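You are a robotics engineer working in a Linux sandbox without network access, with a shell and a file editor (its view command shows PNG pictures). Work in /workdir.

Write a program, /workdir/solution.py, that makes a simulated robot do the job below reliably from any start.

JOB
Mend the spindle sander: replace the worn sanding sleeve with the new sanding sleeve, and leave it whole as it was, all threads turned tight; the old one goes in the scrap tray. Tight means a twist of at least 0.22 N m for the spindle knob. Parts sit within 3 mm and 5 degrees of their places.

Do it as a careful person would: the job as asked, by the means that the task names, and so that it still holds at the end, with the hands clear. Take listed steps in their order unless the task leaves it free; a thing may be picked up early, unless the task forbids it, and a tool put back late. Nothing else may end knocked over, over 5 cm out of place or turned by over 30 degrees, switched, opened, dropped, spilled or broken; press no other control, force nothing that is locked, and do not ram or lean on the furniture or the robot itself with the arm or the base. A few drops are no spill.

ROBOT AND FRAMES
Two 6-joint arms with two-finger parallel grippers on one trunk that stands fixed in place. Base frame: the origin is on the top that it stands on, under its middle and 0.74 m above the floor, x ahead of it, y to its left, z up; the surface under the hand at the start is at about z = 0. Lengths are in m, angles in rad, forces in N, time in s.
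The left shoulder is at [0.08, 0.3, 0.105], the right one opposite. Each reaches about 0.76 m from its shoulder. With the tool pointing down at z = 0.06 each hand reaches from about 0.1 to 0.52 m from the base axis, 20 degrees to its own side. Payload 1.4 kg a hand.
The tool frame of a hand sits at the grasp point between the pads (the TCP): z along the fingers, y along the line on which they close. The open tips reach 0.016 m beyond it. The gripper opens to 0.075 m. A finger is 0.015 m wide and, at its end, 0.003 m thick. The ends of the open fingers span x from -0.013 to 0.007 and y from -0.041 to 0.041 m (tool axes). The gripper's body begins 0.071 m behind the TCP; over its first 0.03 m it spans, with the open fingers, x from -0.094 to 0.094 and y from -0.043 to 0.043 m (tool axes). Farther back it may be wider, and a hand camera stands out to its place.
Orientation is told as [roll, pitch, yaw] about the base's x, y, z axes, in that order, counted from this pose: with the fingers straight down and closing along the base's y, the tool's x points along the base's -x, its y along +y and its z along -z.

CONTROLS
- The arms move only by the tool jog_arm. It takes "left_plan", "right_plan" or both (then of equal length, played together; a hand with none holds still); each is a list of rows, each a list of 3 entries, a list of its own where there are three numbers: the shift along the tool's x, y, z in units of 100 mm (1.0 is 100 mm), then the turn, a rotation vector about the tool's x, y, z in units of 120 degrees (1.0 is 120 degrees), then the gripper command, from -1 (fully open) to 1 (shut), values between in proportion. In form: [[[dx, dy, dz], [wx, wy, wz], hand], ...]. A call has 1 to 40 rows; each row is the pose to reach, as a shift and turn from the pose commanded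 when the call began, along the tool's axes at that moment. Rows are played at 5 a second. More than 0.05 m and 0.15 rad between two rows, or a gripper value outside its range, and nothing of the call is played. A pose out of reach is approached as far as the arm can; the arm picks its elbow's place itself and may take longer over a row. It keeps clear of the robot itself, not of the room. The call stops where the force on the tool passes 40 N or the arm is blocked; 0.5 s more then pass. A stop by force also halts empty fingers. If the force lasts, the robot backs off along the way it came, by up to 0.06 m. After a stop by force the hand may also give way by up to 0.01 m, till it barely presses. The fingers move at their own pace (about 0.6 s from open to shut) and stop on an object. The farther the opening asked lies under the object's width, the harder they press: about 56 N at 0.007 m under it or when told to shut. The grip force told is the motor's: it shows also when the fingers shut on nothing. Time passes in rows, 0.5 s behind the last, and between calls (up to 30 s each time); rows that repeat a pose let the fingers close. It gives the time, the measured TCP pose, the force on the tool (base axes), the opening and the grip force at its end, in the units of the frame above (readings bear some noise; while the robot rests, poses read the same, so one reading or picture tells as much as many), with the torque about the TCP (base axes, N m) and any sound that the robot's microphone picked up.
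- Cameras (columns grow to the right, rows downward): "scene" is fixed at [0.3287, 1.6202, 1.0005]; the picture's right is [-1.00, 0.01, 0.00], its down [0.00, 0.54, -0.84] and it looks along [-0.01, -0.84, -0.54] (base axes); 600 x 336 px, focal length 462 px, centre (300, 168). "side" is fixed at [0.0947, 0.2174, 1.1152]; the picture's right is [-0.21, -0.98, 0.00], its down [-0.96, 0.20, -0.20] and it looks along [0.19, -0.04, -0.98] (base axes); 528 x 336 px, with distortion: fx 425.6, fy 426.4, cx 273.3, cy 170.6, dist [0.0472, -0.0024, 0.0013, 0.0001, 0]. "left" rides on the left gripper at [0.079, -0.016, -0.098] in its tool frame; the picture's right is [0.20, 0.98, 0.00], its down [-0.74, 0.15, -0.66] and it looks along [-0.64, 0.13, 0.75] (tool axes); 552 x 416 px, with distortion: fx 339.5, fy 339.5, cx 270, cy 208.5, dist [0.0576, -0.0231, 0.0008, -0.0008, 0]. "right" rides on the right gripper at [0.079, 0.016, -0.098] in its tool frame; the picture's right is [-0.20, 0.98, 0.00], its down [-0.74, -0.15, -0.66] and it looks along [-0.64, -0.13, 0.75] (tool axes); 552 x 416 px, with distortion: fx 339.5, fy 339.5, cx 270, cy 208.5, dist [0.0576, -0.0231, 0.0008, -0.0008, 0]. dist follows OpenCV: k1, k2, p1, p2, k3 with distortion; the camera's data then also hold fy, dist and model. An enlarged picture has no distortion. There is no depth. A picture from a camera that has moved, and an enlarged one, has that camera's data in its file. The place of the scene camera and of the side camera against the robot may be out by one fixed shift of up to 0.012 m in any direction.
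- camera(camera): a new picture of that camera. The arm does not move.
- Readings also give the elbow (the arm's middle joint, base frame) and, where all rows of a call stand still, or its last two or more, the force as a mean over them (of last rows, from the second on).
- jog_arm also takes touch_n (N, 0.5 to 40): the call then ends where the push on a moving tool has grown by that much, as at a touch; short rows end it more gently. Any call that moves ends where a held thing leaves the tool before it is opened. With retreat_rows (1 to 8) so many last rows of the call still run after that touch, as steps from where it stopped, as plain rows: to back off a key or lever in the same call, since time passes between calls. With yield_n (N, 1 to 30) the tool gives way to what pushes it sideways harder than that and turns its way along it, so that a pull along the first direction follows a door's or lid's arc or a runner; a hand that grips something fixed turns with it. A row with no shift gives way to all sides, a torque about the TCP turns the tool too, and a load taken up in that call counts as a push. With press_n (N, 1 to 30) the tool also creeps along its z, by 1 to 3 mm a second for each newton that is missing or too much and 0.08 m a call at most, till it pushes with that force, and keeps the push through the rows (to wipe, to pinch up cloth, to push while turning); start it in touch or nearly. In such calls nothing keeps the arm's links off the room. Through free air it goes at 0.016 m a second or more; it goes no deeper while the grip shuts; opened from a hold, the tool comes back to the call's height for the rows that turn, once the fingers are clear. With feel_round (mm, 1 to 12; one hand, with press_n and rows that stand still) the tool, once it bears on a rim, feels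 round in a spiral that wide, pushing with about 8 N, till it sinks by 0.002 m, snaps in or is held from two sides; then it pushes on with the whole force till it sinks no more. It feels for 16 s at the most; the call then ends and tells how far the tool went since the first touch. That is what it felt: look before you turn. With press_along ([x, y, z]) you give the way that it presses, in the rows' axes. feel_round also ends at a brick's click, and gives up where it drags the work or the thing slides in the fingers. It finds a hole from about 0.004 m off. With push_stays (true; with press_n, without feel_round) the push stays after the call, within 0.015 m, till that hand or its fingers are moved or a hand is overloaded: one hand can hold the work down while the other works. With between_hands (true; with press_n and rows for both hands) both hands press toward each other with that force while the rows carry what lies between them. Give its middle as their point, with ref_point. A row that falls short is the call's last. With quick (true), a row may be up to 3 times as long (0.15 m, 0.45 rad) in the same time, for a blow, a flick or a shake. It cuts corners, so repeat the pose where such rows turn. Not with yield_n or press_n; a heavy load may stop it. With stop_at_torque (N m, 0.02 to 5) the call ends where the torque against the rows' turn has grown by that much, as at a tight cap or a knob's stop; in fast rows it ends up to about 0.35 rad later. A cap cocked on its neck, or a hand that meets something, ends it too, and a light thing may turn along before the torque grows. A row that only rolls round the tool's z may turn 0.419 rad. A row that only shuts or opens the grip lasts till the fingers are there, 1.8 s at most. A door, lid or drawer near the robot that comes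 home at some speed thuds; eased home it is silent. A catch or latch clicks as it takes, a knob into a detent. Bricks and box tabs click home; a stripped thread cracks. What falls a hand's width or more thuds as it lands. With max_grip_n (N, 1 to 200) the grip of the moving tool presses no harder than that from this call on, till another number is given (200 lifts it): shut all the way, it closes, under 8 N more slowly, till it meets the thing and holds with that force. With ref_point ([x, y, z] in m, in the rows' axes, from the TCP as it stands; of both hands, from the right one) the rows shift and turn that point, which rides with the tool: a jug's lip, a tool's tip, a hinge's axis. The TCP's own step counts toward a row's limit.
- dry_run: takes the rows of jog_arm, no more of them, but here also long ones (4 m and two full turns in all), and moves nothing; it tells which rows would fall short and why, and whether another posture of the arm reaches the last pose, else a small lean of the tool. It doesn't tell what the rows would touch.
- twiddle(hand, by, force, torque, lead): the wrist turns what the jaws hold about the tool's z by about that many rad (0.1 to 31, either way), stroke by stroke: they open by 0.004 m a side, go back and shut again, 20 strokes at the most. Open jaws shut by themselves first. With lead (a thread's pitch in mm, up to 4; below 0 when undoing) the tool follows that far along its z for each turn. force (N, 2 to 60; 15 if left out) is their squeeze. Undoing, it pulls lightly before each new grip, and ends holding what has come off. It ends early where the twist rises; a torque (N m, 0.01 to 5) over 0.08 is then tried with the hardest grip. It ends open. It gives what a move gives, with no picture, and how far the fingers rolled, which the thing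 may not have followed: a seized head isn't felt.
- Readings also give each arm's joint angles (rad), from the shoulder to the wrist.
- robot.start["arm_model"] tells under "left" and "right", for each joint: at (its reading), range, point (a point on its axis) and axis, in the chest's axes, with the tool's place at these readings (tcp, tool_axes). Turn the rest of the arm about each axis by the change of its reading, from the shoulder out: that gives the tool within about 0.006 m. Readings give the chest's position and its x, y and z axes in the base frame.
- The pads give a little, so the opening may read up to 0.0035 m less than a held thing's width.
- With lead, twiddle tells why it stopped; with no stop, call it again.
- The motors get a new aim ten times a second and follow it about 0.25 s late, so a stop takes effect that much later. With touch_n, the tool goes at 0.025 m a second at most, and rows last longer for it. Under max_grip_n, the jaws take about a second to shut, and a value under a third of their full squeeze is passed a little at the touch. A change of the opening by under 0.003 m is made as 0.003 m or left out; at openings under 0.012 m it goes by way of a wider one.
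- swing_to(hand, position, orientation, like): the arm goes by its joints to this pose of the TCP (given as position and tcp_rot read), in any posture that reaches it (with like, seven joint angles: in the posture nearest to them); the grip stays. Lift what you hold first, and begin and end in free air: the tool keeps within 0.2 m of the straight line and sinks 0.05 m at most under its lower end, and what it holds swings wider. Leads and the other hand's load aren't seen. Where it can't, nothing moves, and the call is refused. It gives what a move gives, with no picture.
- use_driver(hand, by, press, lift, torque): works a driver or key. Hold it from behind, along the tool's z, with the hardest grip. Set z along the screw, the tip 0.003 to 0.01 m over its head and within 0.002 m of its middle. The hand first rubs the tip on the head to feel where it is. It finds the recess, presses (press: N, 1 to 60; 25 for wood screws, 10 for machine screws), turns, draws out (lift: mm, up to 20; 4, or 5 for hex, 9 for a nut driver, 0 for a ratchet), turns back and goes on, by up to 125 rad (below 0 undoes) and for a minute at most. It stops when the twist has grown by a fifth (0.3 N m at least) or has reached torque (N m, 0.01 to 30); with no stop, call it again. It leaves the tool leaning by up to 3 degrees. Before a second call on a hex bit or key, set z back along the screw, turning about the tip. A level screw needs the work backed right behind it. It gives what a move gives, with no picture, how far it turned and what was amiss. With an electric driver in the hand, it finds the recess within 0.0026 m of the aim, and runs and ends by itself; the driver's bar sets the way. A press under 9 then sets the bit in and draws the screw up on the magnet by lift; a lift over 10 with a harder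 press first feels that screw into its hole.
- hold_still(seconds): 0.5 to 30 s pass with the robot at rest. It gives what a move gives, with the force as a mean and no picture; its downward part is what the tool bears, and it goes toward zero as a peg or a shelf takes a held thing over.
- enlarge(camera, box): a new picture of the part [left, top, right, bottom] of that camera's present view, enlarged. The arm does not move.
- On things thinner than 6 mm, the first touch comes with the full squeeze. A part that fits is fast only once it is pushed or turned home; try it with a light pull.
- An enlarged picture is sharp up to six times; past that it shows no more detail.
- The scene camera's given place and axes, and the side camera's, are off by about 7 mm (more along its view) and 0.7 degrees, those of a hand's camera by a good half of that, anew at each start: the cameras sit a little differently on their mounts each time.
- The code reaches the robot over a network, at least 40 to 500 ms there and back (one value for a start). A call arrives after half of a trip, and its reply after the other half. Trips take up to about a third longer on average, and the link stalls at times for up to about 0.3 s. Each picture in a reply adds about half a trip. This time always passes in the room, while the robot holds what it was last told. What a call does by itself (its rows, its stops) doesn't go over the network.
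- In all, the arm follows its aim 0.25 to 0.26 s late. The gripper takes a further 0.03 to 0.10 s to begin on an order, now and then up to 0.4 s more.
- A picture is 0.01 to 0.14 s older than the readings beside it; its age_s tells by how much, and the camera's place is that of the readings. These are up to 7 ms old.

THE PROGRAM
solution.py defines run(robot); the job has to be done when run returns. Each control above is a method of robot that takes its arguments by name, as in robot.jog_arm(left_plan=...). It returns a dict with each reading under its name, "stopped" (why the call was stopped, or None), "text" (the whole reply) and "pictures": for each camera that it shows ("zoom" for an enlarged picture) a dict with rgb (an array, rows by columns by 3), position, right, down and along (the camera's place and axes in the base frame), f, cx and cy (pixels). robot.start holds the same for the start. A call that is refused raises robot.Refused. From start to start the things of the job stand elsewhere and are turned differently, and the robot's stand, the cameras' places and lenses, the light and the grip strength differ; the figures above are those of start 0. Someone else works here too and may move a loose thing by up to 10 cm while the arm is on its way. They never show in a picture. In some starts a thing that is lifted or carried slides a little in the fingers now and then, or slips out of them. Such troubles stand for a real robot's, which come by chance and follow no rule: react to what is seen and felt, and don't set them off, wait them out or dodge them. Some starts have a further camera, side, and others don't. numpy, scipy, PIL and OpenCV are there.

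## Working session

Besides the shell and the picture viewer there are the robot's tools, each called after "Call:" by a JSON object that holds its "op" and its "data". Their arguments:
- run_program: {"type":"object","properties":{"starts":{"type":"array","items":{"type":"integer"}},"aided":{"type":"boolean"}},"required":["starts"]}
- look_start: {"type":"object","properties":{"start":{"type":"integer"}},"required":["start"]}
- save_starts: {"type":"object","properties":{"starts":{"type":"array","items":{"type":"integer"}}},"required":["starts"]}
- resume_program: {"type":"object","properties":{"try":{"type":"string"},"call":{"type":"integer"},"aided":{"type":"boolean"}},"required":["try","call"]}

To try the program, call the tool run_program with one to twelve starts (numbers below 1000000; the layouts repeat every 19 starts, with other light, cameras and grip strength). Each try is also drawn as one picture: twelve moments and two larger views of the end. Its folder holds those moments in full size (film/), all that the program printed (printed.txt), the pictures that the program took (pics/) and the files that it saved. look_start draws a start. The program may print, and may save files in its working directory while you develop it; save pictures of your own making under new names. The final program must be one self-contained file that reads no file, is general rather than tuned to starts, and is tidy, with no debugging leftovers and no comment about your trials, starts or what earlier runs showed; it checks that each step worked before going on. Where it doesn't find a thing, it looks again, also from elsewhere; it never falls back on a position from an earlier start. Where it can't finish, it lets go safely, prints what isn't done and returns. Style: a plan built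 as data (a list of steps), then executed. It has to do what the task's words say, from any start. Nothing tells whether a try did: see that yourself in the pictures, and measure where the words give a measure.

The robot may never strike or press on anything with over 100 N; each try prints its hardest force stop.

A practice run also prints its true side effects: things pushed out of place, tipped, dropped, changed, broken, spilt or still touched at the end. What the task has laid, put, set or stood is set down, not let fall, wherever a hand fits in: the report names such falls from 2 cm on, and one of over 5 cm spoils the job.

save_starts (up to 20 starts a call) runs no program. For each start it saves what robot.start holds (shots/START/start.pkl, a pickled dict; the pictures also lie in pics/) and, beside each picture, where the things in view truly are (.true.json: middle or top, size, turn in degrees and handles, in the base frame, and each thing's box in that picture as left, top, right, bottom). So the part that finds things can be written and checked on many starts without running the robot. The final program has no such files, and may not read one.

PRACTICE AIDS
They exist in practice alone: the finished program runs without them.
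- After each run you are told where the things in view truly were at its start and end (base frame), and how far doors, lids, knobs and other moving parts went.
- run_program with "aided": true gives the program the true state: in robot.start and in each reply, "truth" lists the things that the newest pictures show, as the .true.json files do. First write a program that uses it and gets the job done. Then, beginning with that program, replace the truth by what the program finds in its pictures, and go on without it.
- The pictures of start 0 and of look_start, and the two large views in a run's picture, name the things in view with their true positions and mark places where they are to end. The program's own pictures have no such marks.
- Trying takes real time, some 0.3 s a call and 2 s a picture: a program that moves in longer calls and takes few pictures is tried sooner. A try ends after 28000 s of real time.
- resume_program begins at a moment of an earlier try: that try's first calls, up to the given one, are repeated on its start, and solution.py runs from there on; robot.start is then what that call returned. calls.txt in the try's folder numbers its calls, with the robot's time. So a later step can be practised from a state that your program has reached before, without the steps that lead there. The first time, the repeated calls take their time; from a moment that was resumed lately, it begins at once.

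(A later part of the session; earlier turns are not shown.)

```bash
cd /workdir; cat src/p4_arm.py
```

```text
# ------------------------------------------------------------------------------ arms

OPEN = 0.075
TIPS_CLEAR, LOAD_CLEAR = 0.104, 0.086       # heights for travelling over the spindle
CONTACT = 0.0045                            # a hand that stays this far above its aim bears on something

# The outline of an open finger, and the corners of the palm and of the hand camera, in the tool frame.
FINGER = np.array([[-94, 64, -57], [-48.23, 39.6, -34.19], [-16.41, 37.47, 0.91], [-3.84, 37.45, 14.83],
                   [6.32, 37.47, 14.87], [7.12, 40.04, 15.31], [7.16, 44.91, -12.22], [7.16, 63.65, -56.97]]) / 1000
PALM = np.array(list(product((-0.04, 0.004), (-0.09, 0, 0.09), [-0.06])))
CAMERA = np.array(list(product((0.07, 0.1), (-0.03, 0.03), (-0.088, -0.11))))


class Trouble(Exception):
    """Something went otherwise than planned."""


def fingers(opening):
    finger = FINGER + (opening - OPEN) / 2 * Y
    return finger, finger * [1, -1, 1]


def finger_edges(eye):
    return joined([line_edges(a, b, side * unit(np.cross(b - a, a - eye)), count, -LIGHT)
                   for side, corners in zip((1, -1), fingers(OPEN))
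                   for a, b, count in zip(corners[1:], corners[2:], (10, 10, 5, 2, 12, 10))])


def hand_points(opening):
    return np.concatenate([CAMERA] + [np.linspace(finger[:-1], finger[1:], 4).reshape(-1, 3)
                                      for finger in fingers(opening)])


def lifted(pose, part=None, hold=None):
    """The tool's pose, raised till the hand, and a part that it holds so, pass over everything."""
    lowest = pose.place(hand_points(OPEN))[:, 2].min()
    if part is None:
        return pose + max(TIPS_CLEAR - lowest, 0) * Z
    return pose + max(LOAD_CLEAR - min(lowest, part.span(pose @ hold)[0]), 0) * Z


def drawn_back(pose):
    """The tool's pose, so far back along the fingers that the hand camera sees what they would grip."""
    return pose @ Pose(-min(0.07, (lifted(pose).p - pose.p)[2]) * Z)


class Arm:
    """One arm, commanded in true poses: what the readings miss is learnt from the hand camera."""
    JOINTS = [0, 1, 3, 4, 5, 6]
    # The errors are six joint offsets, a shift of the foot and the sag of four joints.
    USUAL = np.r_[np.zeros(9), 0.035, 0, 0.07, 0.04]
    SPREAD = np.r_[0.05, np.full(5, 0.035), 0.02, 0.02, 0.01, 0.04, 0.03, 0.06, 0.04]

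    def __init__(self, robot, name):
        self.robot, self.name = robot, name
        model, chest = robot.start["arm_model"][name], np.array(robot.start["chest position"])
        self.zero, self.limits, points, axes = (np.array(model[key])[self.JOINTS]
                                                for key in ("at", "range", "point", "axis"))
        self.points, self.axes = points + chest, unit(axes)
        self.tool = Pose(model["tcp"] + chest, squared_up(np.transpose(model["tool_axes"])))
        self.errors, self.trim, self.sightings = np.zeros(13), np.zeros(6), []
        self.grip, self.load, self.hold = -1.0, None, Pose()
        self.note(robot.start)
        self.aim = self.joints
        view = View(robot.start["pictures"][name])
        seen = view.snap(finger_edges, self.read(self.joints), [0.004] * 3 + [0.005] * 3,
                         (30, 20, 12, 6, 3), view.pose.p)
        self.mount = seen.pose.inverse() @ view.pose

    # Kinematics

    def chain(self, joints):
        """The tool's pose as the robot reckons it, with the joints' axes and a point on each."""
        link, axes, points = Pose(), [], []
        for axis, point, R in zip(self.axes, self.points, turn(self.axes * (joints - self.zero)[:, None])):
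            axes.append(link.R @ axis)
            points.append(link.place(point))
            link = link @ Pose(point - R @ point, R)
        return link @ self.tool, np.array(axes), np.array(points)

    def read(self, joints):
        return self.chain(joints)[0]

    def modelled(self, joints, errors):
        tool, axes, points = self.chain(joints)
        errors = errors + self.USUAL
        levers = dot(axes, np.cross(Z, tool.place(-0.12 * Z) - points))
        return self.read(joints + errors[:6] + levers * np.r_[0, errors[9:], 0]) + errors[6:9]

    def true(self, joints):
        return self.modelled(joints, self.errors).nudged(self.trim)

    def solve(self, pose, joints, forward=None, margin=0.04):
        """From a guess, the joint angles that come nearest to a pose, above all to its position."""
        low, high = self.limits.T + [[margin], [-margin]]
        joints, weights = np.clip(joints, low, high), np.repeat([1, 0.03], 3)
        for _ in range(15):
            tool, axes, points = self.chain(joints)
            J = np.c_[np.cross(axes, tool.p - points), axes] * weights
            miss = (forward or self.true)(joints).change_to(pose) * weights
            step = lsq_linear(J.T, miss, np.clip([low - joints, high - joints], -0.4, 0.4), "bvls").x
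            joints = joints + step
            if norm(step) < 2e-4:
                break
        return joints

    def posture(self, pose):
        swing, roll = bearing(pose.p - self.foot) * self.axes[0, 2], self.roll(pose) * self.axes[-1, 2]
        return self.solve(pose, np.array([swing, 0.3, 1.6, 1.2, pi / 2, roll]))

    def meets(self, joints, pose, lean=0.15):
        miss = self.true(joints).change_to(pose)
        return norm(miss[:3]) < 0.003 and norm(miss[3:]) < lean

    def reaches(self, *poses):
        """Whether it can go through these poses, the last one exactly, and keep clear of its own body."""
        stops = [self.aim]
        for pose in poses:
            stops.append(self.posture(pose))
            if not self.meets(stops[-1], pose, 0.01 if pose is poses[-1] else 0.06):
                return False
        path = np.concatenate([np.linspace(a, b, 6)[1:] for a, b in zip(stops, stops[1:])])
        return "fall short" not in self.robot.dry_run(**self.rows(path))["text"]

    def roll(self, pose):
        """How far the hand is turned from facing away from the arm's foot."""
        return wrap(bearing(np.cross(pose.R[:, 1], Z)) - bearing(pose.p - self.foot))

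    def facing(self, point, roll=0.0, tilt=0.0):
        return Pose(point, tool_axes(bearing(point - self.foot) + roll, tilt))

    @property
    def foot(self):
        return (self.points[0] + self.errors[6:9]) * FLAT

    @property
    def pose(self):
        return self.true(self.joints)

    @property
    def aimed(self):
        return self.true(self.aim)

    # Sensing

    def note(self, reply):
        angles, position, rotation, self.opening = (
            reply[f"{self.name}_{key}"] for key in ("joint angles", "position", "tcp_rot", "gripper_width"))
        pose = Pose(position, Rotation.from_euler("xyz", rotation).as_matrix() @ DOWN)
        self.joints = self.solve(pose, np.array(angles)[self.JOINTS], self.read, -0.1)

    def view(self):
        view = View(self.robot.camera(camera=self.name)["pictures"][self.name]).seen_from(self.pose @ self.mount)
        for outline in (*fingers(self.opening), PALM):
            view.blank(self.pose.place(outline))
        return view

    def learn(self, pose):
        """Takes in where the tool has been seen to be."""
        def misses(errors):
            return np.concatenate([self.modelled(joints, errors).change_to(seen) / np.repeat([0.002, 0.008], 3)
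                                   for joints, seen in self.sightings])

        if all(norm(self.joints - joints) > 0.15 for joints, _ in self.sightings):
            self.sightings.append((self.joints, pose))
            self.errors = robust_fit(misses, self.errors, self.SPREAD, 1, 30 if len(self.sightings) < 4 else 3)
        self.trim = self.modelled(self.joints, self.errors).change_to(pose)

    # Moving

    def rows(self, path):
        steps = (self.read(self.aim).inverse() @ self.read(joints) for joints in path)
        return {f"{self.name}_plan": [[list(step.p * 10), list(turn_of(step.R) / (2 * pi / 3)), self.grip]
                                      for step in steps]}

    def play(self, path, **options):
        """Goes through these joint angles; tells whether a limit among the options ended that."""
        for first in range(0, len(path), 40):
            part = path[first:first + 40]
            reply = self.robot.jog_arm(**self.rows(part), **options)
            self.note(reply)
            stop = reply["stopped"]
            self.aim = self.joints if stop else part[-1]
            if self.load and (self.opening < self.load.width / 3 or "left the tool" in str(stop)):
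                self.load.pose, self.load.fallen = (self.pose @ self.hold).at_height(0), True
                name, self.load, self.hold = self.load.name, None, Pose()
                raise Trouble(f"the {name} slipped out of the fingers")
            if stop and "stop_at_torque" not in options:
                raise Trouble(stop)
            if stop:
                return True
        return False

    def follow(self, poses, **options):
        path = [self.aim]
        for pose in poses:
            path.append(self.solve(pose, path[-1]))
            if not self.meets(path[-1], pose):
                raise Trouble(f"the {self.name} arm does not reach")
        return self.play(path[1:], **options)

    def move(self, pose, step=0.02):
        """In a straight line."""
        start = self.aimed
        change = start.change_to(pose)
        count = int(max(norm(change[:3]) / step, norm(change[3:]) / 0.13)) + 1
        self.follow([start.nudged(change * (i + 1) / count) for i in range(count)])

    def spin(self, angle, centre, rise=0.0, **options):
        """About the upright through a centre."""
        start, count = self.aimed, int(abs(angle) / 0.13) + 1
        return self.follow([start.turned(share * angle * Z, centre) + share * rise * Z
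                            for share in np.arange(1, count + 1) / count], **options)

    def aloft(self, pose):
        return lifted(pose, self.load, self.hold)

    def rise(self):
        top = self.aloft(self.aimed)
        if top.p[2] > self.aimed.p[2] + 0.004:
            self.move(top, 0.012)

    def travel(self, pose):
        """Rises and goes by the joints to hover over a pose."""
        self.rise()
        start, end = self.aim, self.posture(self.aloft(pose))
        poses = [self.true(joints) for joints in np.linspace(start, end, 11)]
        changes = np.array([a.change_to(b) for a, b in zip(poses, poses[1:])])
        count = int(10 * max(norm(changes[:, :3], axis=1).max() / 0.025, norm(changes[:, 3:], axis=1).max() / 0.12))
        path = np.linspace(start, end, count + 2)[1:]
        self.play([self.solve(self.aloft(self.true(joints)), joints) for joints in path])

    def miss(self, pose):
        """How far the held part's foot, or else the TCP, is from where it would be in that pose."""
        return (pose @ self.hold).p - (self.pose @ self.hold).p

    def settle(self, pose, tolerance=0.0006):
        """Goes to a pose nearby and makes up for the joints' softness and friction."""
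        self.move(pose)
        for _ in range(5):
            if norm(self.miss(pose)) < tolerance:
                break
            self.move(self.aimed + 0.8 * self.miss(pose))

    def lower(self, pose, step=0.008):
        """Goes down to a pose or till something bears the hand; gives the height still left."""
        slack = (self.pose.p - self.aimed.p)[2].clip(-0.001, 0.001)
        for _ in range(40):
            miss = self.miss(pose)
            if miss[2] > -0.0008 or (self.pose.p - self.aimed.p)[2] - slack > CONTACT:
                break
            self.move(self.aimed + np.maximum(miss, [-1, -1, -step]) * [0.6, 0.6, 1], 0.004)
        return -self.miss(pose)[2]

    def ease(self, press=0.001):
        """Bears only lightly on what is under it."""
        self.move(self.aimed.at_height(self.pose.p[2] - press))

    def open(self, opening=OPEN):
        self.load, self.hold, self.grip = None, Pose(), 1 - 2 * min(opening, OPEN) / OPEN
        if abs(self.opening - opening) > 0.003:
            self.play([self.aim] * 3)

    def close_on(self, part):
        self.grip = 1.0
        self.play([self.aim] * 3, max_grip_n=part.force)
        if abs(self.opening - part.width) > 0.004:
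            self.open(self.opening + 0.02)
            raise Trouble(f"the fingers missed the {part.name}")
        self.load, self.hold = part, self.pose.inverse() @ part.pose
```

```bash
cd /workdir; sed -n 1,250p src/p5_job.py
```

```text
# ------------------------------------------------------------------------------ the job

LOOK_HEIGHT = 0.145
TIGHT = 0.4                 # N m: what is asked for, with a margin for the wrist's own friction
SPOTS = np.array(list(product((-0.033, 0.033), (-0.1, 0.1), [PLATE_TOP])))      # for parts, on the plate
TRIES = np.r_[np.zeros((2, 3)), ring(0.0012, 4), ring(0.0022, 6)]               # to find a hole


class Job:
    def __init__(self, robot):
        self.robot = robot
        self.arms = [Arm(robot, name) for name in ("left", "right")]
        self.sander = Sander("sander", RED, ((0.3, 3), (-0.5, 0.2), (-4, 4)), 0.25)
        self.tray = Tray("scrap tray", YELLOW, ((-0.05, 0.45), (-3, -0.5), (-4, 4)), 0.15)
        self.new = Sleeve("new sleeve", RED, ((0.33, 3), (-0.8, 0.1), (-4, 4)), 0.3)
        self.worn = Sleeve("worn sleeve", -LIGHT, ((-0.08, 0.33), (-0.5, 0.12), (-4, -0.2)), 0.6)
        self.washer = Washer("washer", GREY, ((-0.13, 0.16), (-0.22, 0.15), (-1.1, 4)), 0.6)
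        self.knob = Knob("knob", -LIGHT, ((-0.18, 0.22), (-0.35, 0.18), (-4, -0.5)), 0.7)
        self.parts = [self.new, self.worn, self.washer, self.knob]

    # What is where

    @property
    def spindle(self):
        return self.sander.pose.p

    @property
    def worker(self):
        return self.nearest_arm(self.spindle)

    def nearest_arm(self, place):
        return min(self.arms, key=lambda arm: apart(arm.foot, place))

    def on_spindle(self, place):
        return self.sander.pose is not None and apart(place, self.spindle) < 0.01

    def within(self, thing, half, places):
        if thing.pose is None:
            return np.zeros(len(places), bool)
        return np.all(abs(thing.pose.inverse().place(places)[:, :2]) < half, axis=1)

    def in_tray(self, part):
        return self.within(self.tray, TRAY_HALF, part.middle(part.pose)[None])[0]

    def level(self, places):
        """The height of what would bear a part at these places."""
        return np.select([self.within(self.sander, PLATE_HALF, places), self.within(self.tray, TRAY_HALF, places)],
                         [PLATE_TOP, TRAY_FLOOR])

    def heights(self, places, around):
        """How high things stand at these places, apart from those at the point gripped."""
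        rim = (self.within(self.tray, np.add(TRAY_HALF, 0.005), places)
               & ~self.within(self.tray, np.add(TRAY_HALF, -0.009), places))
        heights = np.where(rim, TRAY_RIM, self.level(places))
        posts = [(self.spindle, 0.02, ROD_TOP)]
        posts += [(part.middle(part.pose), part.radius, part.span(part.pose)[1]) for part in self.parts if part.pose]
        for middle, radius, top in posts:
            if apart(middle, around) > 0.01:
                heights = np.maximum(heights, (top + 0.006) * (apart(places, middle) < radius + 0.006))
        return heights

    def free_spots(self, part, arm):
        """Spots on the plate that no other part is on, the handiest for that arm first."""
        others = [other.middle(other.pose) for other in self.parts if other is not part and other.pose]
        spots = [spot for spot in self.sander.pose.place(SPOTS) if all(apart(spot, at) > 0.055 for at in others)]
        return [Pose(spot) for spot in sorted(spots, key=lambda spot: apart(spot, arm.foot))]

    def tray_spots(self):
        spots = np.array([(0, 0, 0), *product((-0.035, 0.035), (-0.02, 0.02), [0])])
        return [Pose(spot).at_height(TRAY_FLOOR) for spot in self.tray.pose.place(spots)]

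    # Looking

    def look(self, arm):
        """A picture from the hand; where it shows the plate, that corrects the arm's pose."""
        view = arm.view()
        if arm.sightings:
            close = len(arm.sightings) > 2
            spread = [0.002] * 3 + [0.007] * 3 if close else [0.008] * 3 + [0.03] * 3
            fit = view.snap(plate_edges, self.sander.pose, spread, (13, 9, 6, 4, 3)[close:], arm.pose.p)
            if fit.count >= 80:
                arm.learn(self.sander.pose @ fit.pose.inverse() @ arm.pose)
        return view.seen_from(arm.pose @ arm.mount)

    def search(self, thing, view, middle, half):
        def level(places):
            """Leaves out places beyond the arms' reach, and those that the spindle hides."""
            sights = [places + (view.pose.p - places) * z / view.pose.p[2] for z in (0, 0.03, DRUM_TOP, ROD_TOP)]
            hidden = np.min(apart(np.array(sights), self.spindle), axis=0) < 0.015
            far = np.min([apart(places, arm.foot) for arm in self.arms], axis=0) > 0.6
            return np.where(hidden | far, np.nan, self.level(places))

        return thing.search(view, middle, half, level if thing in self.parts else lambda places: 0)

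    def fit_on_spindle(self, part, view):
        low = min(part.seat, Knob.tight)
        spread = [0.001, 0.001, (part.mouth - low) / 2 + 0.002, 0.005, 0.005, 3.4 / part.grips_round]
        return part.fit(view, Pose(self.spindle + (low + part.mouth) / 2 * Z), spread)

    def sees(self, thing, view, place, half=0.16):
        """Whether the thing shows near a place. If so, its pose is noted."""
        fits = []
        if thing.pose and apart(thing.pose.p, place) < 0.02:
            fits.append(thing.refine(view, thing.pose))
        if thing in self.parts and apart(place, self.spindle) < half:
            fits.append(self.fit_on_spindle(thing, view))
        if half > 0.01 or not self.on_spindle(place):
            fits.append(self.search(thing, view, place, half))
        fit = best_fit(fits)
        if fit.share >= thing.enough:
            thing.pose = fit.pose
        return fit.share >= thing.enough

    def viewpoints(self, arm, place, radius):
        """Ever new poses from which the hand camera sees a thing this big ahead of the fingers, the best first."""
        def cost(pose):
            x, y, z = (pose @ arm.mount).inverse().place(place)
            return norm([x / 2, y + 0.42 * z - 0.8 * radius]) / max(z, 0.01) + z

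        toward, taken = bearing(place - arm.foot), [arm.pose]
        poses = [arm.facing(arm.foot + distance * heading(toward + aside) + LOOK_HEIGHT * Z, roll, tilt)
                 for distance, aside, roll, tilt in product((0.15, 0.2, 0.25, 0.3), (0, 0.35, -0.35),
                                                            (0, 0.7, -0.7, 1.4, -1.4), (0, 0.25, 0.5))]
        for pose in sorted(poses, key=cost)[:60]:
            new = all(pose.angle_to(old) > 0.5 or apart(pose.p, old.p) > 0.1 for old in taken)
            if new and pose.p[0] > 0.1 and arm.reaches(pose):
                taken.append(pose)
                yield pose

    def hints(self, thing):
        """Where to look, and how often: where it was, where the fixed cameras see it, and then all over."""
        if thing.pose:
            yield thing.pose.p, 2
        self.park()
        views = [View(self.robot.camera(camera=name)["pictures"][name])
                 for name in self.robot.start["pictures"] if name not in ("left", "right")]
        fits = [self.search(thing, view, 0.3 * X, 0.7) for view in views]
        yield from ((fit.pose.p, 2) for fit in sorted(fits, key=lambda fit: -fit.share) if fit.share > 0.2)
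        for arm in self.arms:
            inward = -np.sign(arm.foot[1])
            for angle, distance in ((0.9, 0.3), (1, 0.14), (0.3, 0.36), (0, 0.16), (-0.4, 0.3), (-1, 0.2)):
                yield arm.foot + distance * heading(inward * angle), 1

    def sights(self, thing, place, half, looks):
        """Whether the nearer hand sees the thing round a place in one of so many looks."""
        arm = self.nearest_arm(place)
        self.park(but=arm)
        for pose in islice(self.viewpoints(arm, place, thing.radius), looks):
            arm.travel(pose)
            if self.sees(thing, self.look(arm), place, half):
                return True
        return False

    def locate(self, thing):
        """Finds a thing with a hand camera, and makes sure of it from another side."""
        for place, looks in self.hints(thing):
            if self.sights(thing, place, 0.16, looks) and self.sights(thing, thing.pose.p, 0.05, 2):
                return
        raise Trouble(f"the {thing.name} is nowhere to be seen")

    def meet_plate(self, arm):
        """A hand's first sight of the plate. That of the nearer hand fixes the frame for all the rest."""
        fit = self.search(self.sander, arm.view(), self.spindle, 0.12)
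        if fit.count >= 80 and fit.share >= self.sander.enough:
            if not any(other.sightings for other in self.arms):
                self.sander.pose = fit.pose.upright().at_height(0)
            seen = min((fit.pose @ end for end in swept(Pose(), 2 * pi, pi)), key=self.sander.pose.angle_to)
            arm.learn(self.sander.pose @ seen.inverse() @ arm.pose)

    def calibrate(self):
        """Lets each hand look at the plate from several sides."""
        for arm in sorted(self.arms, key=lambda arm: apart(arm.foot, self.spindle)):
            away = unit(self.spindle - arm.foot)
            distance = min(apart(self.spindle, arm.foot) - 0.02, 0.32)
            for back, roll, tilt in ((0.04, 0, 0), (0, -0.6, 0), (0.05, 0, 0.3), (0, 0.6, 0)):
                self.go(arm, arm.facing(arm.foot + (distance - back) * away + LOOK_HEIGHT * Z, roll, tilt))
                (self.look if arm.sightings else self.meet_plate)(arm)
            if len(arm.sightings) < 3:
                raise Trouble(f"the {arm.name} hand does not see the plate well enough")
        for part, z in ((self.worn, Sleeve.seat), (self.washer, Washer.seat), (self.knob, Knob.tight)):
            part.pose = self.sander.pose.at_height(z)

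    # Handling

    def park(self, but=None):
        for arm in self.arms:
            pose = arm.facing(arm.foot + 0.18 * heading(0.4 * np.sign(arm.foot[1])) + 0.155 * Z)
            if arm is not but and norm(arm.pose.p - pose.p) > 0.03:
                arm.travel(pose)

    def go(self, arm, pose):
        self.park(but=arm)
        arm.travel(pose)

    def handiest(self, arm, part, poses, grip, roll=0.0):
        """Of the part's poses at which the arm has room to grip it so and to lift it, the one nearest that roll."""
        for pose in sorted(poses, key=lambda pose: abs(arm.roll(pose @ grip) - roll)):
            tool = pose @ grip
            if tool.R[2, 2] > -0.5 or abs(tool.R[2, 1]) > 0.13 or abs(arm.roll(tool)) > 2.2:
                continue
            back = drawn_back(tool)
            hand = np.concatenate([at.place(hand_points(part.width + 0.02)) for at in (tool, back)])
            if np.any(hand[:, 2] < self.heights(hand, part.middle(pose)) - 0.005):
                continue
            if arm.reaches(lifted(back), back, lifted(tool, part, grip.inverse()), tool):
                return pose
        return None

    def target(self, arm, part, places, grip):
        """The pose to give a part at the first of these places that the arm can bring it to."""
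        for place in places:
            screws = part is self.knob and self.on_spindle(place.p)
            if screws and grip.R[2, 2] > -0.985:
                continue
            poses = [place.turned(yaw * Z, part.middle(place)) for yaw in np.arange(24) * pi / 12]
            pose = self.handiest(arm, part, poses, grip, pi / 2 * screws)
            if pose:
                return pose
        return None

    def destination(self, arm, places):
        """The same for the part in the hand, which has to go somewhere."""
        pose = self.target(arm, arm.load, places, arm.hold.inverse())
        if pose is None:
            raise Trouble(f"the {arm.name} arm finds no place for the {arm.load.name}")
        return pose

    def plan(self, part, arms, places):
        """An arm, the part's frame and the grip in it to take it by, and its pose at one of the places."""
        for arm in sorted(arms, key=lambda arm: max(apart(arm.foot, pose.p) for pose in [part.pose] + places[:1])):
            self.park(but=arm)
            for hold in part.holds:
                grip = part.grip(*hold)
                start = self.handiest(arm, part, part.alike(part.pose), grip)
                end = start and self.target(arm, part, places, grip)
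                if end:
                    return arm, start, grip, end
        return None

    def confirm(self, arm, part, pose, near):
        """The part's frame nearest to a pose, as the hand sees it now."""
        if self.sees(part, self.look(arm), part.middle(pose), near):
            part.pose = min(part.alike(part.pose), key=pose.angle_to)
            if part.pose.angle_to(pose) < 0.5:
                return part.pose
        raise Trouble(f"the {part.name} is not where it should be")

    def pick(self, arm, part, start, grip):
        back = drawn_back(start @ grip)
        self.go(arm, back)
```

```bash
cd /workdir; sed -n 251,470p src/p5_job.py; cat src/p6_plan.py
```

```text
        arm.open(part.width + 0.028)
        arm.move(back)
        start = self.confirm(arm, part, start, 0.02)
        arm.move((start @ grip).at_height(arm.pose.p[2]))
        arm.move((start @ grip).at_height(min(part.span(start)[1] + 0.026, arm.pose.p[2])))
        if arm.lower(start @ grip) > 0.006:
            raise Trouble(f"the fingers did not get down to the {part.name}")
        start = self.confirm(arm, part, start, 0.006)
        arm.move(arm.aimed + arm.miss(start @ grip) * FLAT)
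        arm.close_on(part)
        self.lift(arm)

    def lift(self, arm):
        arm.move(arm.aimed + 0.014 * Z, 0.004)
        if (arm.aimed.p - arm.pose.p)[2] > 0.008:
            name = arm.load.name
            self.release(arm)
            raise Trouble(f"the {name} is stuck")
        arm.rise()

    def measure_hold(self, arm):
        """Looks at how the part lies in the fingers."""
        part, view = arm.load, self.look(arm).seen_from(arm.mount)
        fit = part.fit(view, arm.hold, [0.004, 0.001, 0.014, 0.02, 0.3, 0.02])
        if fit.share < part.enough:
            fit = part.fit(view, arm.hold, [0.012, 0.001, 0.014, 0.02, 0.8, 0.02])
        if fit.share < part.enough:
            raise Trouble(f"the {part.name} lies askew in the fingers")
        arm.hold = fit.pose

    def set_down(self, arm, end):
        tool = end @ arm.hold.inverse()
        arm.move(tool.at_height(arm.pose.p[2]))
        arm.move(tool + 0.04 * Z)
        if arm.lower(tool + 0.006 * Z) > 0.014:
            raise Trouble(f"something is in the way of the {arm.load.name}")
        arm.lower(tool + -0.012 * Z, 0.004)
        self.release(arm)

    def release(self, arm):
        part = arm.load
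        part.pose = arm.pose @ arm.hold
        arm.ease()
        arm.open(part.width + 0.024)
        arm.move(drawn_back(arm.aimed), 0.012)

    def insert(self, arm, end):
        """Lowers the held part onto the spindle, and tries again a little aside where it jams."""
        part = arm.load
        for aside in TRIES:
            above = end.at_height(part.mouth + 0.004) + aside
            arm.settle(above @ arm.hold.inverse(), 0.0015)
            self.measure_hold(arm)
            tool = above @ arm.hold.inverse()
            arm.settle(tool)
            left = arm.lower(tool + -min(0.016, above.p[2] - part.seat) * Z, 0.003)
            if part is self.knob and left < 0.0045 and self.engage(arm):
                return
            if part is not self.knob and left < 0.003 and arm.lower(end @ arm.hold.inverse() + -0.005 * Z) < 0.008:
                return
            arm.move(arm.aimed.at_height(tool.p[2] + 0.002))
        raise Trouble(f"the {part.name} does not go onto the spindle")

    def put(self, arm, end):
        part = arm.load
        self.go(arm, end @ arm.hold.inverse())
        if self.on_spindle(end.p):
            self.insert(arm, end)
            self.release(arm)
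        else:
            self.measure_hold(arm)
            self.set_down(arm, end)
        self.confirm(arm, part, end, 0.01)
        part.upset = part.pose.R[2, 2] < 0.9

    def fetch(self, part, arms, places):
        """Gets the part into one of these hands, ready for one of the places; gives the arm and the pose there.

        Where no grip serves both ends, the part is first stood on the plate, or else laid there, and taken anew.
        """
        for _ in range(4):
            spots = self.free_spots(part, self.nearest_arm(places[0].p))
            plan = direct = self.plan(part, arms, places)
            plan = plan or self.plan(part, self.arms, spots)
            plan = plan or self.plan(part, self.arms, [spot @ part.on_side() for spot in spots] * (part is self.knob))
            if plan is None:
                break
            arm, start, grip, end = plan
            self.pick(arm, part, start, grip)
            if direct:
                return arm, end
            self.put(arm, end)
        raise Trouble(f"no arm can bring the {part.name} to its place")

    def lay_aside(self, part):
        arm, spots = self.worker, self.free_spots(part, self.worker)
        if arm.load:
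            self.put(arm, self.destination(arm, spots))
        elif self.on_spindle(part.pose.p):
            self.put(*self.fetch(part, [arm], spots))

    def mount(self, part):
        if not self.on_spindle(part.pose.p) or part.pose.p[2] > part.seat + 0.002:
            self.put(*self.fetch(part, [self.worker], [Pose(self.spindle + part.seat * Z)]))

    def scrap(self, part, tray):
        fallen, part.fallen = part.fallen, False
        if self.in_tray(part) and not fallen:
            return
        arm, end = self.fetch(part, self.arms, self.tray_spots())
        self.go(arm, end @ arm.hold.inverse())
        if not self.sees(tray, self.look(arm), end.p, 0.12):
            raise Trouble("the scrap tray is not where it was")
        self.put(arm, self.destination(arm, self.tray_spots()))
        if not (self.sees(tray, self.look(arm), tray.pose.p, 0.03) and self.in_tray(part)):
            raise Trouble(f"the {part.name} is not seen in the scrap tray")

    # The thread

    def grip_knob(self, roll):
        """Closes on the knob on the spindle, between the lobes that bring the wrist nearest that roll."""
        arm, knob = self.worker, self.knob
        grip = knob.grip(*knob.holds[0])
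        arm.open(0.06)
        if not self.on_spindle(arm.pose.p):
            self.go(arm, arm.facing(self.spindle, roll))
        arm.spin(roll - arm.roll(arm.aimed), self.spindle)
        fit = self.fit_on_spindle(knob, self.look(arm))
        if fit.share < knob.enough:
            raise Trouble("the knob is not seen on the spindle")
        poses = knob.alike(Pose(self.spindle, fit.pose.upright().R).at_height(fit.pose.p[2]))
        knob.pose = min((pose for pose in poses if abs(arm.roll(pose @ grip)) < 2),
                        key=lambda pose: abs(arm.roll(pose @ grip) - roll))
        tool = knob.pose @ grip
        if arm.pose.p[2] > tool.p[2] + 0.004:
            arm.move(tool.at_height(arm.aimed.p[2]))
            if arm.lower(tool) > 0.003:
                raise Trouble("the fingers did not get down to the knob")
        arm.settle(tool, 0.002)
        arm.close_on(knob)
        return arm

    def stroke(self, arm, roll, **options):
        angle = roll - arm.roll(arm.aimed)
        return arm.spin(angle, self.spindle, PITCH * angle / (2 * pi), **options)

    def comes_off(self, arm):
        """Pulls lightly on the knob."""
        height, aimed = arm.pose.p[2], arm.aimed
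        arm.move(aimed.at_height(height + 0.01), 0.004)
        if arm.pose.p[2] > height + 0.0025:
            return True
        arm.move(aimed.at_height(height))
        return False

    def unscrew(self, knob):
        if not self.on_spindle(knob.pose.p):
            return
        for _ in range(24):
            arm = self.grip_knob(-pi / 2)
            self.stroke(arm, pi / 2)
            if self.comes_off(arm):
                self.lift(arm)
                return
        raise Trouble("the knob does not come off")

    def engage(self, arm):
        """Gives the knob its first half turn; tells whether the thread took."""
        arm.ease(0.0025)
        self.stroke(arm, -pi / 2)
        if not self.comes_off(arm):
            return True
        self.stroke(arm, pi / 2)
        return False

    def tighten(self, knob):
        """Turns the knob till a stroke from a fresh grip meets the full torque at once."""
        self.mount(knob)
        for _ in range(24):
            arm = self.grip_knob(pi / 2)
            arm.ease()
            roll = arm.roll(arm.pose)
            if self.stroke(arm, -pi / 2, stop_at_torque=TIGHT) and roll - arm.roll(arm.pose) < 0.35:
                break
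        else:
            raise Trouble("the knob does not get tight")
        self.release(arm)
        if self.confirm(arm, knob, knob.pose, 0.01).p[2] > knob.tight + 0.0025:
            self.unscrew(knob)
            raise Trouble("the knob jams before it is down")

    # After trouble

    def clear_hand(self, arm):
        """Lets go of what sits on the spindle, and sets any other load down."""
        part = arm.load
        if part:
            foot = (arm.pose @ arm.hold).p
            if self.on_spindle(foot) and foot[2] < part.mouth - 0.002:
                self.release(arm)
            else:
                end = self.destination(arm, self.free_spots(part, arm) + [part.pose] * (not self.on_spindle(part.pose.p)))
                self.go(arm, end @ arm.hold.inverse())
                self.set_down(arm, end)
        arm.rise()
        arm.open()

    def recover(self, things):
        """Empties the hands and looks for these things afresh."""
        for arm in self.arms:
            self.clear_hand(arm)
        for thing in things:
            thing.upset = True
            self.locate(thing)


# ------------------------------------------------------------------------------ the plan

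ATTEMPTS = 8


def steps(job):
    """Each step is its name, its action and the things that it acts on."""
    return [
        ("find the sander", job.locate, job.sander),
        ("calibrate the hands on its plate", job.calibrate),
        ("find the scrap tray", job.locate, job.tray),
        ("find the new sleeve", job.locate, job.new),
        ("unscrew the knob", job.unscrew, job.knob),
        ("lay the knob aside", job.lay_aside, job.knob),
        ("lay the washer aside", job.lay_aside, job.washer),
        ("put the worn sleeve in the scrap tray", job.scrap, job.worn, job.tray),
        ("put the new sleeve on the drum", job.mount, job.new),
        ("put the washer back", job.mount, job.washer),
        ("put the knob back", job.mount, job.knob),
        ("tighten the knob", job.tighten, job.knob),
        ("take the hands away", job.park),
    ]


def succeeds(job, name, action, *things):
    for attempt in range(ATTEMPTS):
        try:
            if attempt:
                job.recover(things)
            action(*things)
            return True
        except (Trouble, job.robot.Refused) as trouble:
            print(f"{name}: {trouble}")
    return False


def run(robot):
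    job = Job(robot)
    plan = steps(job)
    while plan and succeeds(job, *plan[0]):
        print("Done:", plan.pop(0)[0])
    if plan:
        succeeds(job, "let go", job.recover, [])
        print("Not done:", "; ".join(step[0] for step in plan))
```

```bash
cd /workdir; cat dev/harness.py; cat dev/ov.py; cat dev/D.py; cat dev/S.py dev/ed.py dev/dump.py dev/t_hold.py
```

```text
# ---- dev harness
import pickle, time as _time, traceback, sys as _sys
np.set_printoptions(precision=4, suppress=True, linewidth=220)
import builtins as _b
_dbg = []
def dbg(*a):
    _dbg.append(' '.join(map(str, a)))
    if VERBOSE: _b.print(*a)
def print(*a, **k):
    _dbg.append(' '.join(map(str, a)))
    if VERBOSE or not _dbg[-1].startswith('Done'): _b.print(*a)
class Logged:
    def __init__(s, robot, replay=None, upto=0, live=True):
        s.r = robot; s.live = live
        s.Refused = robot.Refused if robot else RuntimeError
        s.old = pickle.load(open(f'/workdir/runs/{replay}/log.pkl', 'rb')) if replay else None
        s.upto = upto
        s.start = s.old[0][2] if s.old else robot.start
        if NOSIDE: s.start = dict(s.start, pictures={k: v for k, v in s.start['pictures'].items() if k != 'side'})
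        s.log = [('start', {}, s.start)]; s.truth = {}; s.keep(s.start); s.fits = []
    def keep(s, r):
        s.fresh = {t['name']: t for t in r.get('truth', []) if 'centre' in t}
        s.truth.update(s.fresh)
    def __getattr__(s, n):
        def f(**k):
            i = len(s.log)
            if s.old and i <= s.upto:
                on, ok, r = s.old[i]
                assert on == n, (i, on, n)
            else:
                if not s.live: raise SystemExit
                r = getattr(s.r, n)(**k)
            s.log.append((n, k, r))
            if n == 'camera': s.keep(r)
            if r.get('stopped'): dbg('      STOP', i, r['stopped'])
            for l in r['text'].split('\n'):
                if 'sound' in l or 'heard' in l: print('      SOUND', i, l)
            return r
        return f
NAMES = {'new sleeve': 'new sanding sleeve', 'worn sleeve': 'worn sanding sleeve', 'washer': 'spindle washer', 'knob': 'spindle knob', 'scrap tray': 'scrap tray'}
def instrument(bot):
    def N(): return len(bot.log) - 1
    J = {}
    def after(cls, name, show):
        f = getattr(cls, name)
        def g(*a, **k):
            r = f(*a, **k)
            try: show(r, *a)
            except Exception as e: dbg('HOOK', name, repr(e))
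            return r
        setattr(cls, name, g)
    def before(cls, name, show):
        f = getattr(cls, name)
        def g(*a, **k):
            show(*a); return f(*a, **k)
        setattr(cls, name, g)
    def mm(v): return np.round(np.asarray(v) * 1e3, 1)
    def site():
        t = [t for t in bot.start.get('truth', []) if t['name'] in ('spindle knob', 'spindle washer', 'worn sanding sleeve')]
        if not t or J['job'].sander.pose is None: return None
        T = Pose(np.array(t[0]['centre']) * FLAT, turn(np.radians(t[0]['yaw'] + 90) * Z))
        return J['job'].sander.pose @ T.inverse()
    def err(thing, pose):
        t = bot.fresh.get(NAMES.get(thing.name)); W = site()
        if not t or not W or pose is None: return ''
        c = pose.place(getattr(thing, 'height', 0.04) / 2 * Z)
        return f"err {mm(c - W.place(np.array(t['centre'])))} yaw {t['yaw']} truetilt {t['tilt']} z {t['foot_top_z']}"
    def showfit(tag, thing, f, pose=None):
        pose = pose or f.pose
        if pose is not None: dbg(f'   [{N()}] {tag} {thing.name} share {f.share:.2f} n {f.count} at {mm(pose.p)} tilt {np.degrees(np.arccos(min(1, abs(pose.R[2, 2])))):.1f} {err(thing, pose)}')
        else: dbg(f'   [{N()}] {tag} {thing.name} nothing')
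    after(Job, '__init__', lambda r, j, *a: J.update(job=j))
    def rec(r, thing, view, *a):
        bot.fits.append((N(), thing.name, view.pose.p, view.pose.R, r.pose.p, r.pose.R, r.share, r.count))
    after(Thing, 'tinted', rec)
    after(Job, 'search', lambda f, j, th, *a: showfit('search', th, f))
    after(Job, 'fit_on_spindle', lambda f, j, th, *a: showfit('spindle', th, f))
    def hold(r, j, arm):
        b = max([f for f in bot.fits if f[0] == N()], key=lambda f: f[6])
        showfit(f'hold {mm(arm.hold.p)}', arm.load, Fit(arm.pose @ arm.hold, b[7], b[6]))
    after(Job, 'measure_hold', hold)
    def learn(arm, pose):
        c = arm.pose.change_to(pose); dbg(f'   [{N()}] sight {arm.name} n {J.get("n")} {mm(c[:3])} {np.degrees(c[3:]).round(2)}')
    before(Arm, 'learn', learn)
    after(View, 'snap', lambda f, v, model, *a: J.update(n=f.count))
    after(Arm, 'lower', lambda r, a, *k: dbg(f'   [{N()}] lower left {r*1e3:.1f} lag {mm(a.pose.p - a.aimed.p)} miss {mm(a.miss(k[0]))}'))
    after(Arm, 'close_on', lambda r, a, p: dbg(f'   [{N()}] closed {a.name} on {p.name} {a.opening}'))
    after(Arm, 'settle', lambda r, a, p, *k: dbg(f'   [{N()}] settled {mm(a.miss(p))}'))
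    after(Job, 'stroke', lambda r, j, a, *k: dbg(f'   [{N()}] stroke roll {a.roll(a.pose):.2f} z {a.pose.p[2]:.4f} w {a.opening}'))
    after(Job, 'comes_off', lambda r, j, a: dbg(f'   [{N()}] comes off {r}'))
    def plan(r, j, part, *a):
        if r: arm, start, grip, end = r[:4]; dbg(f'   [{N()}] plan {part.name} {arm.name} grip {mm(grip.p)} tilt {np.degrees(np.arccos(-grip.R[2,2])):.0f} from {mm(start.p)} roll {arm.roll(start @ grip):.2f} to {mm(end.p)} roll {arm.roll(end @ grip):.2f}')
        else: dbg(f'   [{N()}] plan {part.name}: none')
    after(Job, 'plan', plan)
_run = run
def run(robot):
    bot = Logged(robot, REPLAY, UPTO, robot is not None); instrument(bot); t0 = _time.process_time()
    try: _run(bot)
    except Exception: print(''.join(traceback.format_exc().splitlines(True)[-7:]))
    finally:
        print('calls', len(bot.log), 'pictures', sum(e[0] == 'camera' for e in bot.log), 'cpu', round(_time.process_time() - t0))
        if robot is not None: open('debug.txt', 'w').write('\n'.join(_dbg) + '\n'); pickle.dump(bot.log, open('log.pkl', 'wb')); pickle.dump(bot.fits, open('fits.pkl', 'wb'))
    return bot
ATTEMPTS = 3
from S import *
from mont import mont
TH={'sander':Sander('s',RED,None),'scrap tray':Tray('t',YELLOW,None),'new sleeve':Sleeve('n',RED,None),'worn sleeve':Sleeve('w',-LIGHT,None),'washer':Washer('w',GREY,None),'knob':Knob('k',-LIGHT,None)}
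def load(run):
    L=pickle.load(open(f'/workdir/runs/{run}/log.pkl','rb')); F=pickle.load(open(f'/workdir/runs/{run}/fits.pkl','rb'))
    best={}
    for f in F:
        k=(f[0],f[1],tuple(f[2].round(3)))
        if k not in best or f[6]>best[k][6]: best[k]=f
    out=[]
    for f in best.values():
        n=f[0]
        if L[n][0]!='camera' or L[n][1]['camera'] not in('left','right'): continue
        pic=list(L[n][2]['pictures'].values())[0]
        out.append((n,f[1],View(pic).seen_from(Pose(f[2],f[3])),Pose(f[4],f[5]),f[6]))
    return out
def crop(v,P,th,size=400,half=None,gamma=0.7):
    e=th.edges(P.inverse().place(v.pose.p)); u=v.pixels(P.place(e.points)); c=(u.max(0)+u.min(0))/2; h=half or (u.max(0)-u.min(0)).max()*0.7
    sc=size/2/h; M=np.array([[sc,0,size/2-sc*c[0]],[0,sc,size/2-sc*c[1]]])
    im=cv2.warpAffine((255*(np.nan_to_num(v.image)/255)**gamma).astype(np.uint8)[:,:,::-1].copy(),M,(size,size),flags=cv2.INTER_CUBIC)
    at,nr,vis,fo=v.find_edges(P,e,3); good=fo&(abs(dot(at-u,nr))<3/3.5)
    for q,g in zip(u@M[:,:2].T+M[:,2],good): cv2.circle(im,(int(q[0]*16),int(q[1]*16)),18,(0,255,0) if g else (255,0,255),-1,cv2.LINE_AA,4)
    return im
if __name__=='__main__':
    ims=[]; size=int(sys.argv[3]) if len(sys.argv)>3 else 400
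    for run in sys.argv[1].split(','):
      for n,name,v,P,share in load(run):
        if not eval(sys.argv[2]): continue
        im=crop(v,P,TH[name],size); cv2.putText(im,f'{n} {name} {share:.2f}',(3,14),0,0.5,(0,255,255),1); ims.append(im)
    cv2.imwrite('/workdir/dev/v.png',mont(ims,min(len(ims),1800//size)))
from S import *
from mont import mont
NAMES={'new':'new sanding sleeve','worn':'worn sanding sleeve','washer':'spindle washer','knob':'spindle knob'}
class R0:
    Refused=RuntimeError; start=start(1)
JOB=Job(R0)
def samples(pat='*'):
    for f in sorted(glob.glob(f'/workdir/dev/data/{pat}.pkl')):
        for d in pickle.load(open(f,'rb')): yield d
def view_of(d):
    v=View.__new__(View); v.image=d['image'].astype(np.float32); v.pose=Pose(*d['cam']); v.focal=d['focal']; v.centre=d['centre']; v.distortion=d['dist']; v.size=np.array(v.image.shape[1::-1])
    v.maps={}; v.light=np.log(np.nanmedian(v.image[::4,::4,1])+8)
    return v
def job_of(d):
    JOB.sander.pose=Pose(*d['sander']); JOB.tray.pose=d['tray'] and Pose(*d['tray']); return JOB
def middle_of(d,key):
    t=d['truth'].get(NAMES[key]); return None if not t else Pose(*d['W']).place(np.array(t['centre']))
def crop_at(v,p,half=0.05,size=225,gamma=0.7,edges=None):
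    c=v.pixels(p); h=half*v.focal[0]/norm(p-v.pose.p); sc=size/2/h; M=np.array([[sc,0,size/2-sc*c[0]],[0,sc,size/2-sc*c[1]]])
    im=cv2.warpAffine((255*(np.nan_to_num(v.image)/255)**gamma).astype(np.uint8)[:,:,::-1].copy(),M,(size,size),flags=cv2.INTER_CUBIC)
    if edges is not None:
        for q in v.pixels(edges)@M[:,:2].T+M[:,2]: cv2.circle(im,(int(q[0]*16),int(q[1]*16)),14,(0,255,0),-1,cv2.LINE_AA,4)
    return im
def label(im,t): cv2.putText(im,t,(3,12),0,0.42,(0,255,255),1); return im
import glob,os,sys,pickle,json,types
src=''.join(open(f).read() for f in sorted(glob.glob('/workdir/src/p*.py')))
exec(compile(src,'/workdir/dev/_all.py','exec'))
open('/workdir/dev/_all.py','w').write(src)
np.set_printoptions(precision=4,suppress=True,linewidth=200)
def start(n): return pickle.load(open(f'/workdir/shots/{n}/start.pkl','rb'))
def truths(n):
    T={}
    for f in glob.glob(f'/workdir/shots/{n}/pics/*.true.json'):
        for t in json.load(open(f))['things']:
            if 'centre' in t: T[t['name']]=t
    return T
def true_pose(t):
    return Pose(np.array(t['centre'])*FLAT+t['foot_top_z'][0]*Z,turn(np.radians(t['yaw'])*Z))
def draw(view,pose,edges,im=None,col=(0,255,0),sc=1):
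    if im is None: im=cv2.resize(np.nan_to_num(view.image).astype(np.uint8)[:,:,::-1].copy(),None,fx=sc,fy=sc,interpolation=cv2.INTER_CUBIC)
    for u in (view.pixels(pose.place(edges.points))+0.5)*sc-0.5:
        cv2.circle(im,(int(round(u[0]*16)),int(round(u[1]*16))),12,col,-1,cv2.LINE_AA,4)
    return im
def ed(f,*pairs):
    p='/workdir/src/'+f if not f.startswith('/') else f
    import glob
    p=glob.glob(p+'*')[0]; s=open(p).read()
    for pr in pairs:
        if len(pr)==2:
            assert s.count(pr[0])==1,(s.count(pr[0]),pr[0]); s=s.replace(*pr)
        else:
            a=s.index(pr[0]); b=s.index(pr[1],a); s=s[:a]+pr[2]+s[b:]
    open(p,'w').write(s)
"""replay a run offline with its own solution.py and dump hand views with truth"""
import sys,pickle,os,numpy as np
def dump(run):
    g={'__name__':'sol'}
    exec(compile(open(f'/workdir/runs/{run}/solution.py').read(),f'/workdir/runs/{run}/solution.py','exec'),g)
    g['REPLAY'],g['UPTO']=run,10**6; g['print']=lambda *a,**k:None
    out=[]; Job=g['Job']; look=Job.look; Pose=g['Pose']
    def hook(job,arm):
        v=look(job,arm); bot=job.robot
        t=[t for t in bot.start.get('truth',[]) if t['name'] in ('spindle knob','spindle washer','worn sanding sleeve')]
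        if t and job.sander.pose is not None and len(arm.sightings)>2:
            T=Pose(np.array(t[0]['centre'])*g['FLAT'],g['turn'](np.radians(t[0]['yaw']+90)*g['Z'])); W=job.sander.pose@T.inverse()
            out.append(dict(run=run,n=len(bot.log)-1,arm=arm.name,image=v.image.astype(np.float16),cam=(v.pose.p,v.pose.R),focal=v.focal,centre=v.centre,dist=v.distortion,
              W=(W.p,W.R),truth=dict(bot.fresh),sander=(job.sander.pose.p,job.sander.pose.R),tray=job.tray.pose and (job.tray.pose.p,job.tray.pose.R),
              load=arm.load and arm.load.name,tool=(arm.pose.p,arm.pose.R),hold=(arm.hold.p,arm.hold.R),opening=arm.opening))
        return v
    Job.look=hook
    try: g['run'](None)
    except SystemExit: pass
    os.makedirs('/workdir/dev/data',exist_ok=True)
    pickle.dump(out,open(f'/workdir/dev/data/{run}.pkl','wb')); print(run,len(out))
for r in sys.argv[1:]: dump(os.path.basename(r))
from D import *
res={}; ims=[]
rng=np.random.default_rng(0)
for d in samples(sys.argv[1]):
    if not d['load']: continue
    k=[k for k in NAMES if getattr(JOB,k).name==d['load']][0]; th=getattr(JOB,k)
    v=view_of(d); j=job_of(d); tool=Pose(*d['tool']); hold=Pose(*d['hold'])
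    v=v.seen_from(tool.inverse()@v.pose)
    m=middle_of(d,k)
    if m is None: continue
    m=tool.inverse().place(m)
    spread=eval(sys.argv[2])
    for off in (0,1):
        h0=hold+rng.uniform(-1,1,3)*[0.002,0,0.008]*off
        f=th.fit(v,h0,spread); e=th.middle(f.pose)-m
        res.setdefault((k,off),[]).append((f.share,*e*1e3))
        if (f.share<0.7 or norm(e)>0.005) and len(ims)<32: ims.append(label(crop_at(v,m,0.05,edges=f.pose.place(th.edges(v.eye(f.pose)).points)),f"{d['run'][9:]} {d['n']} {k} {off} {f.share:.2f} {norm(e)*1e3:.0f}"))
for k in sorted(res):
    r=np.array(res[k]); print(k,len(r),np.percentile(r[:,0],[0,5,50,100]).round(2),r[:,1:].mean(0).round(1),r[:,1:].std(0).round(1),abs(r[:,1:]).max(0).round(1))
if ims: cv2.imwrite('v.png',mont(ims,8))
```

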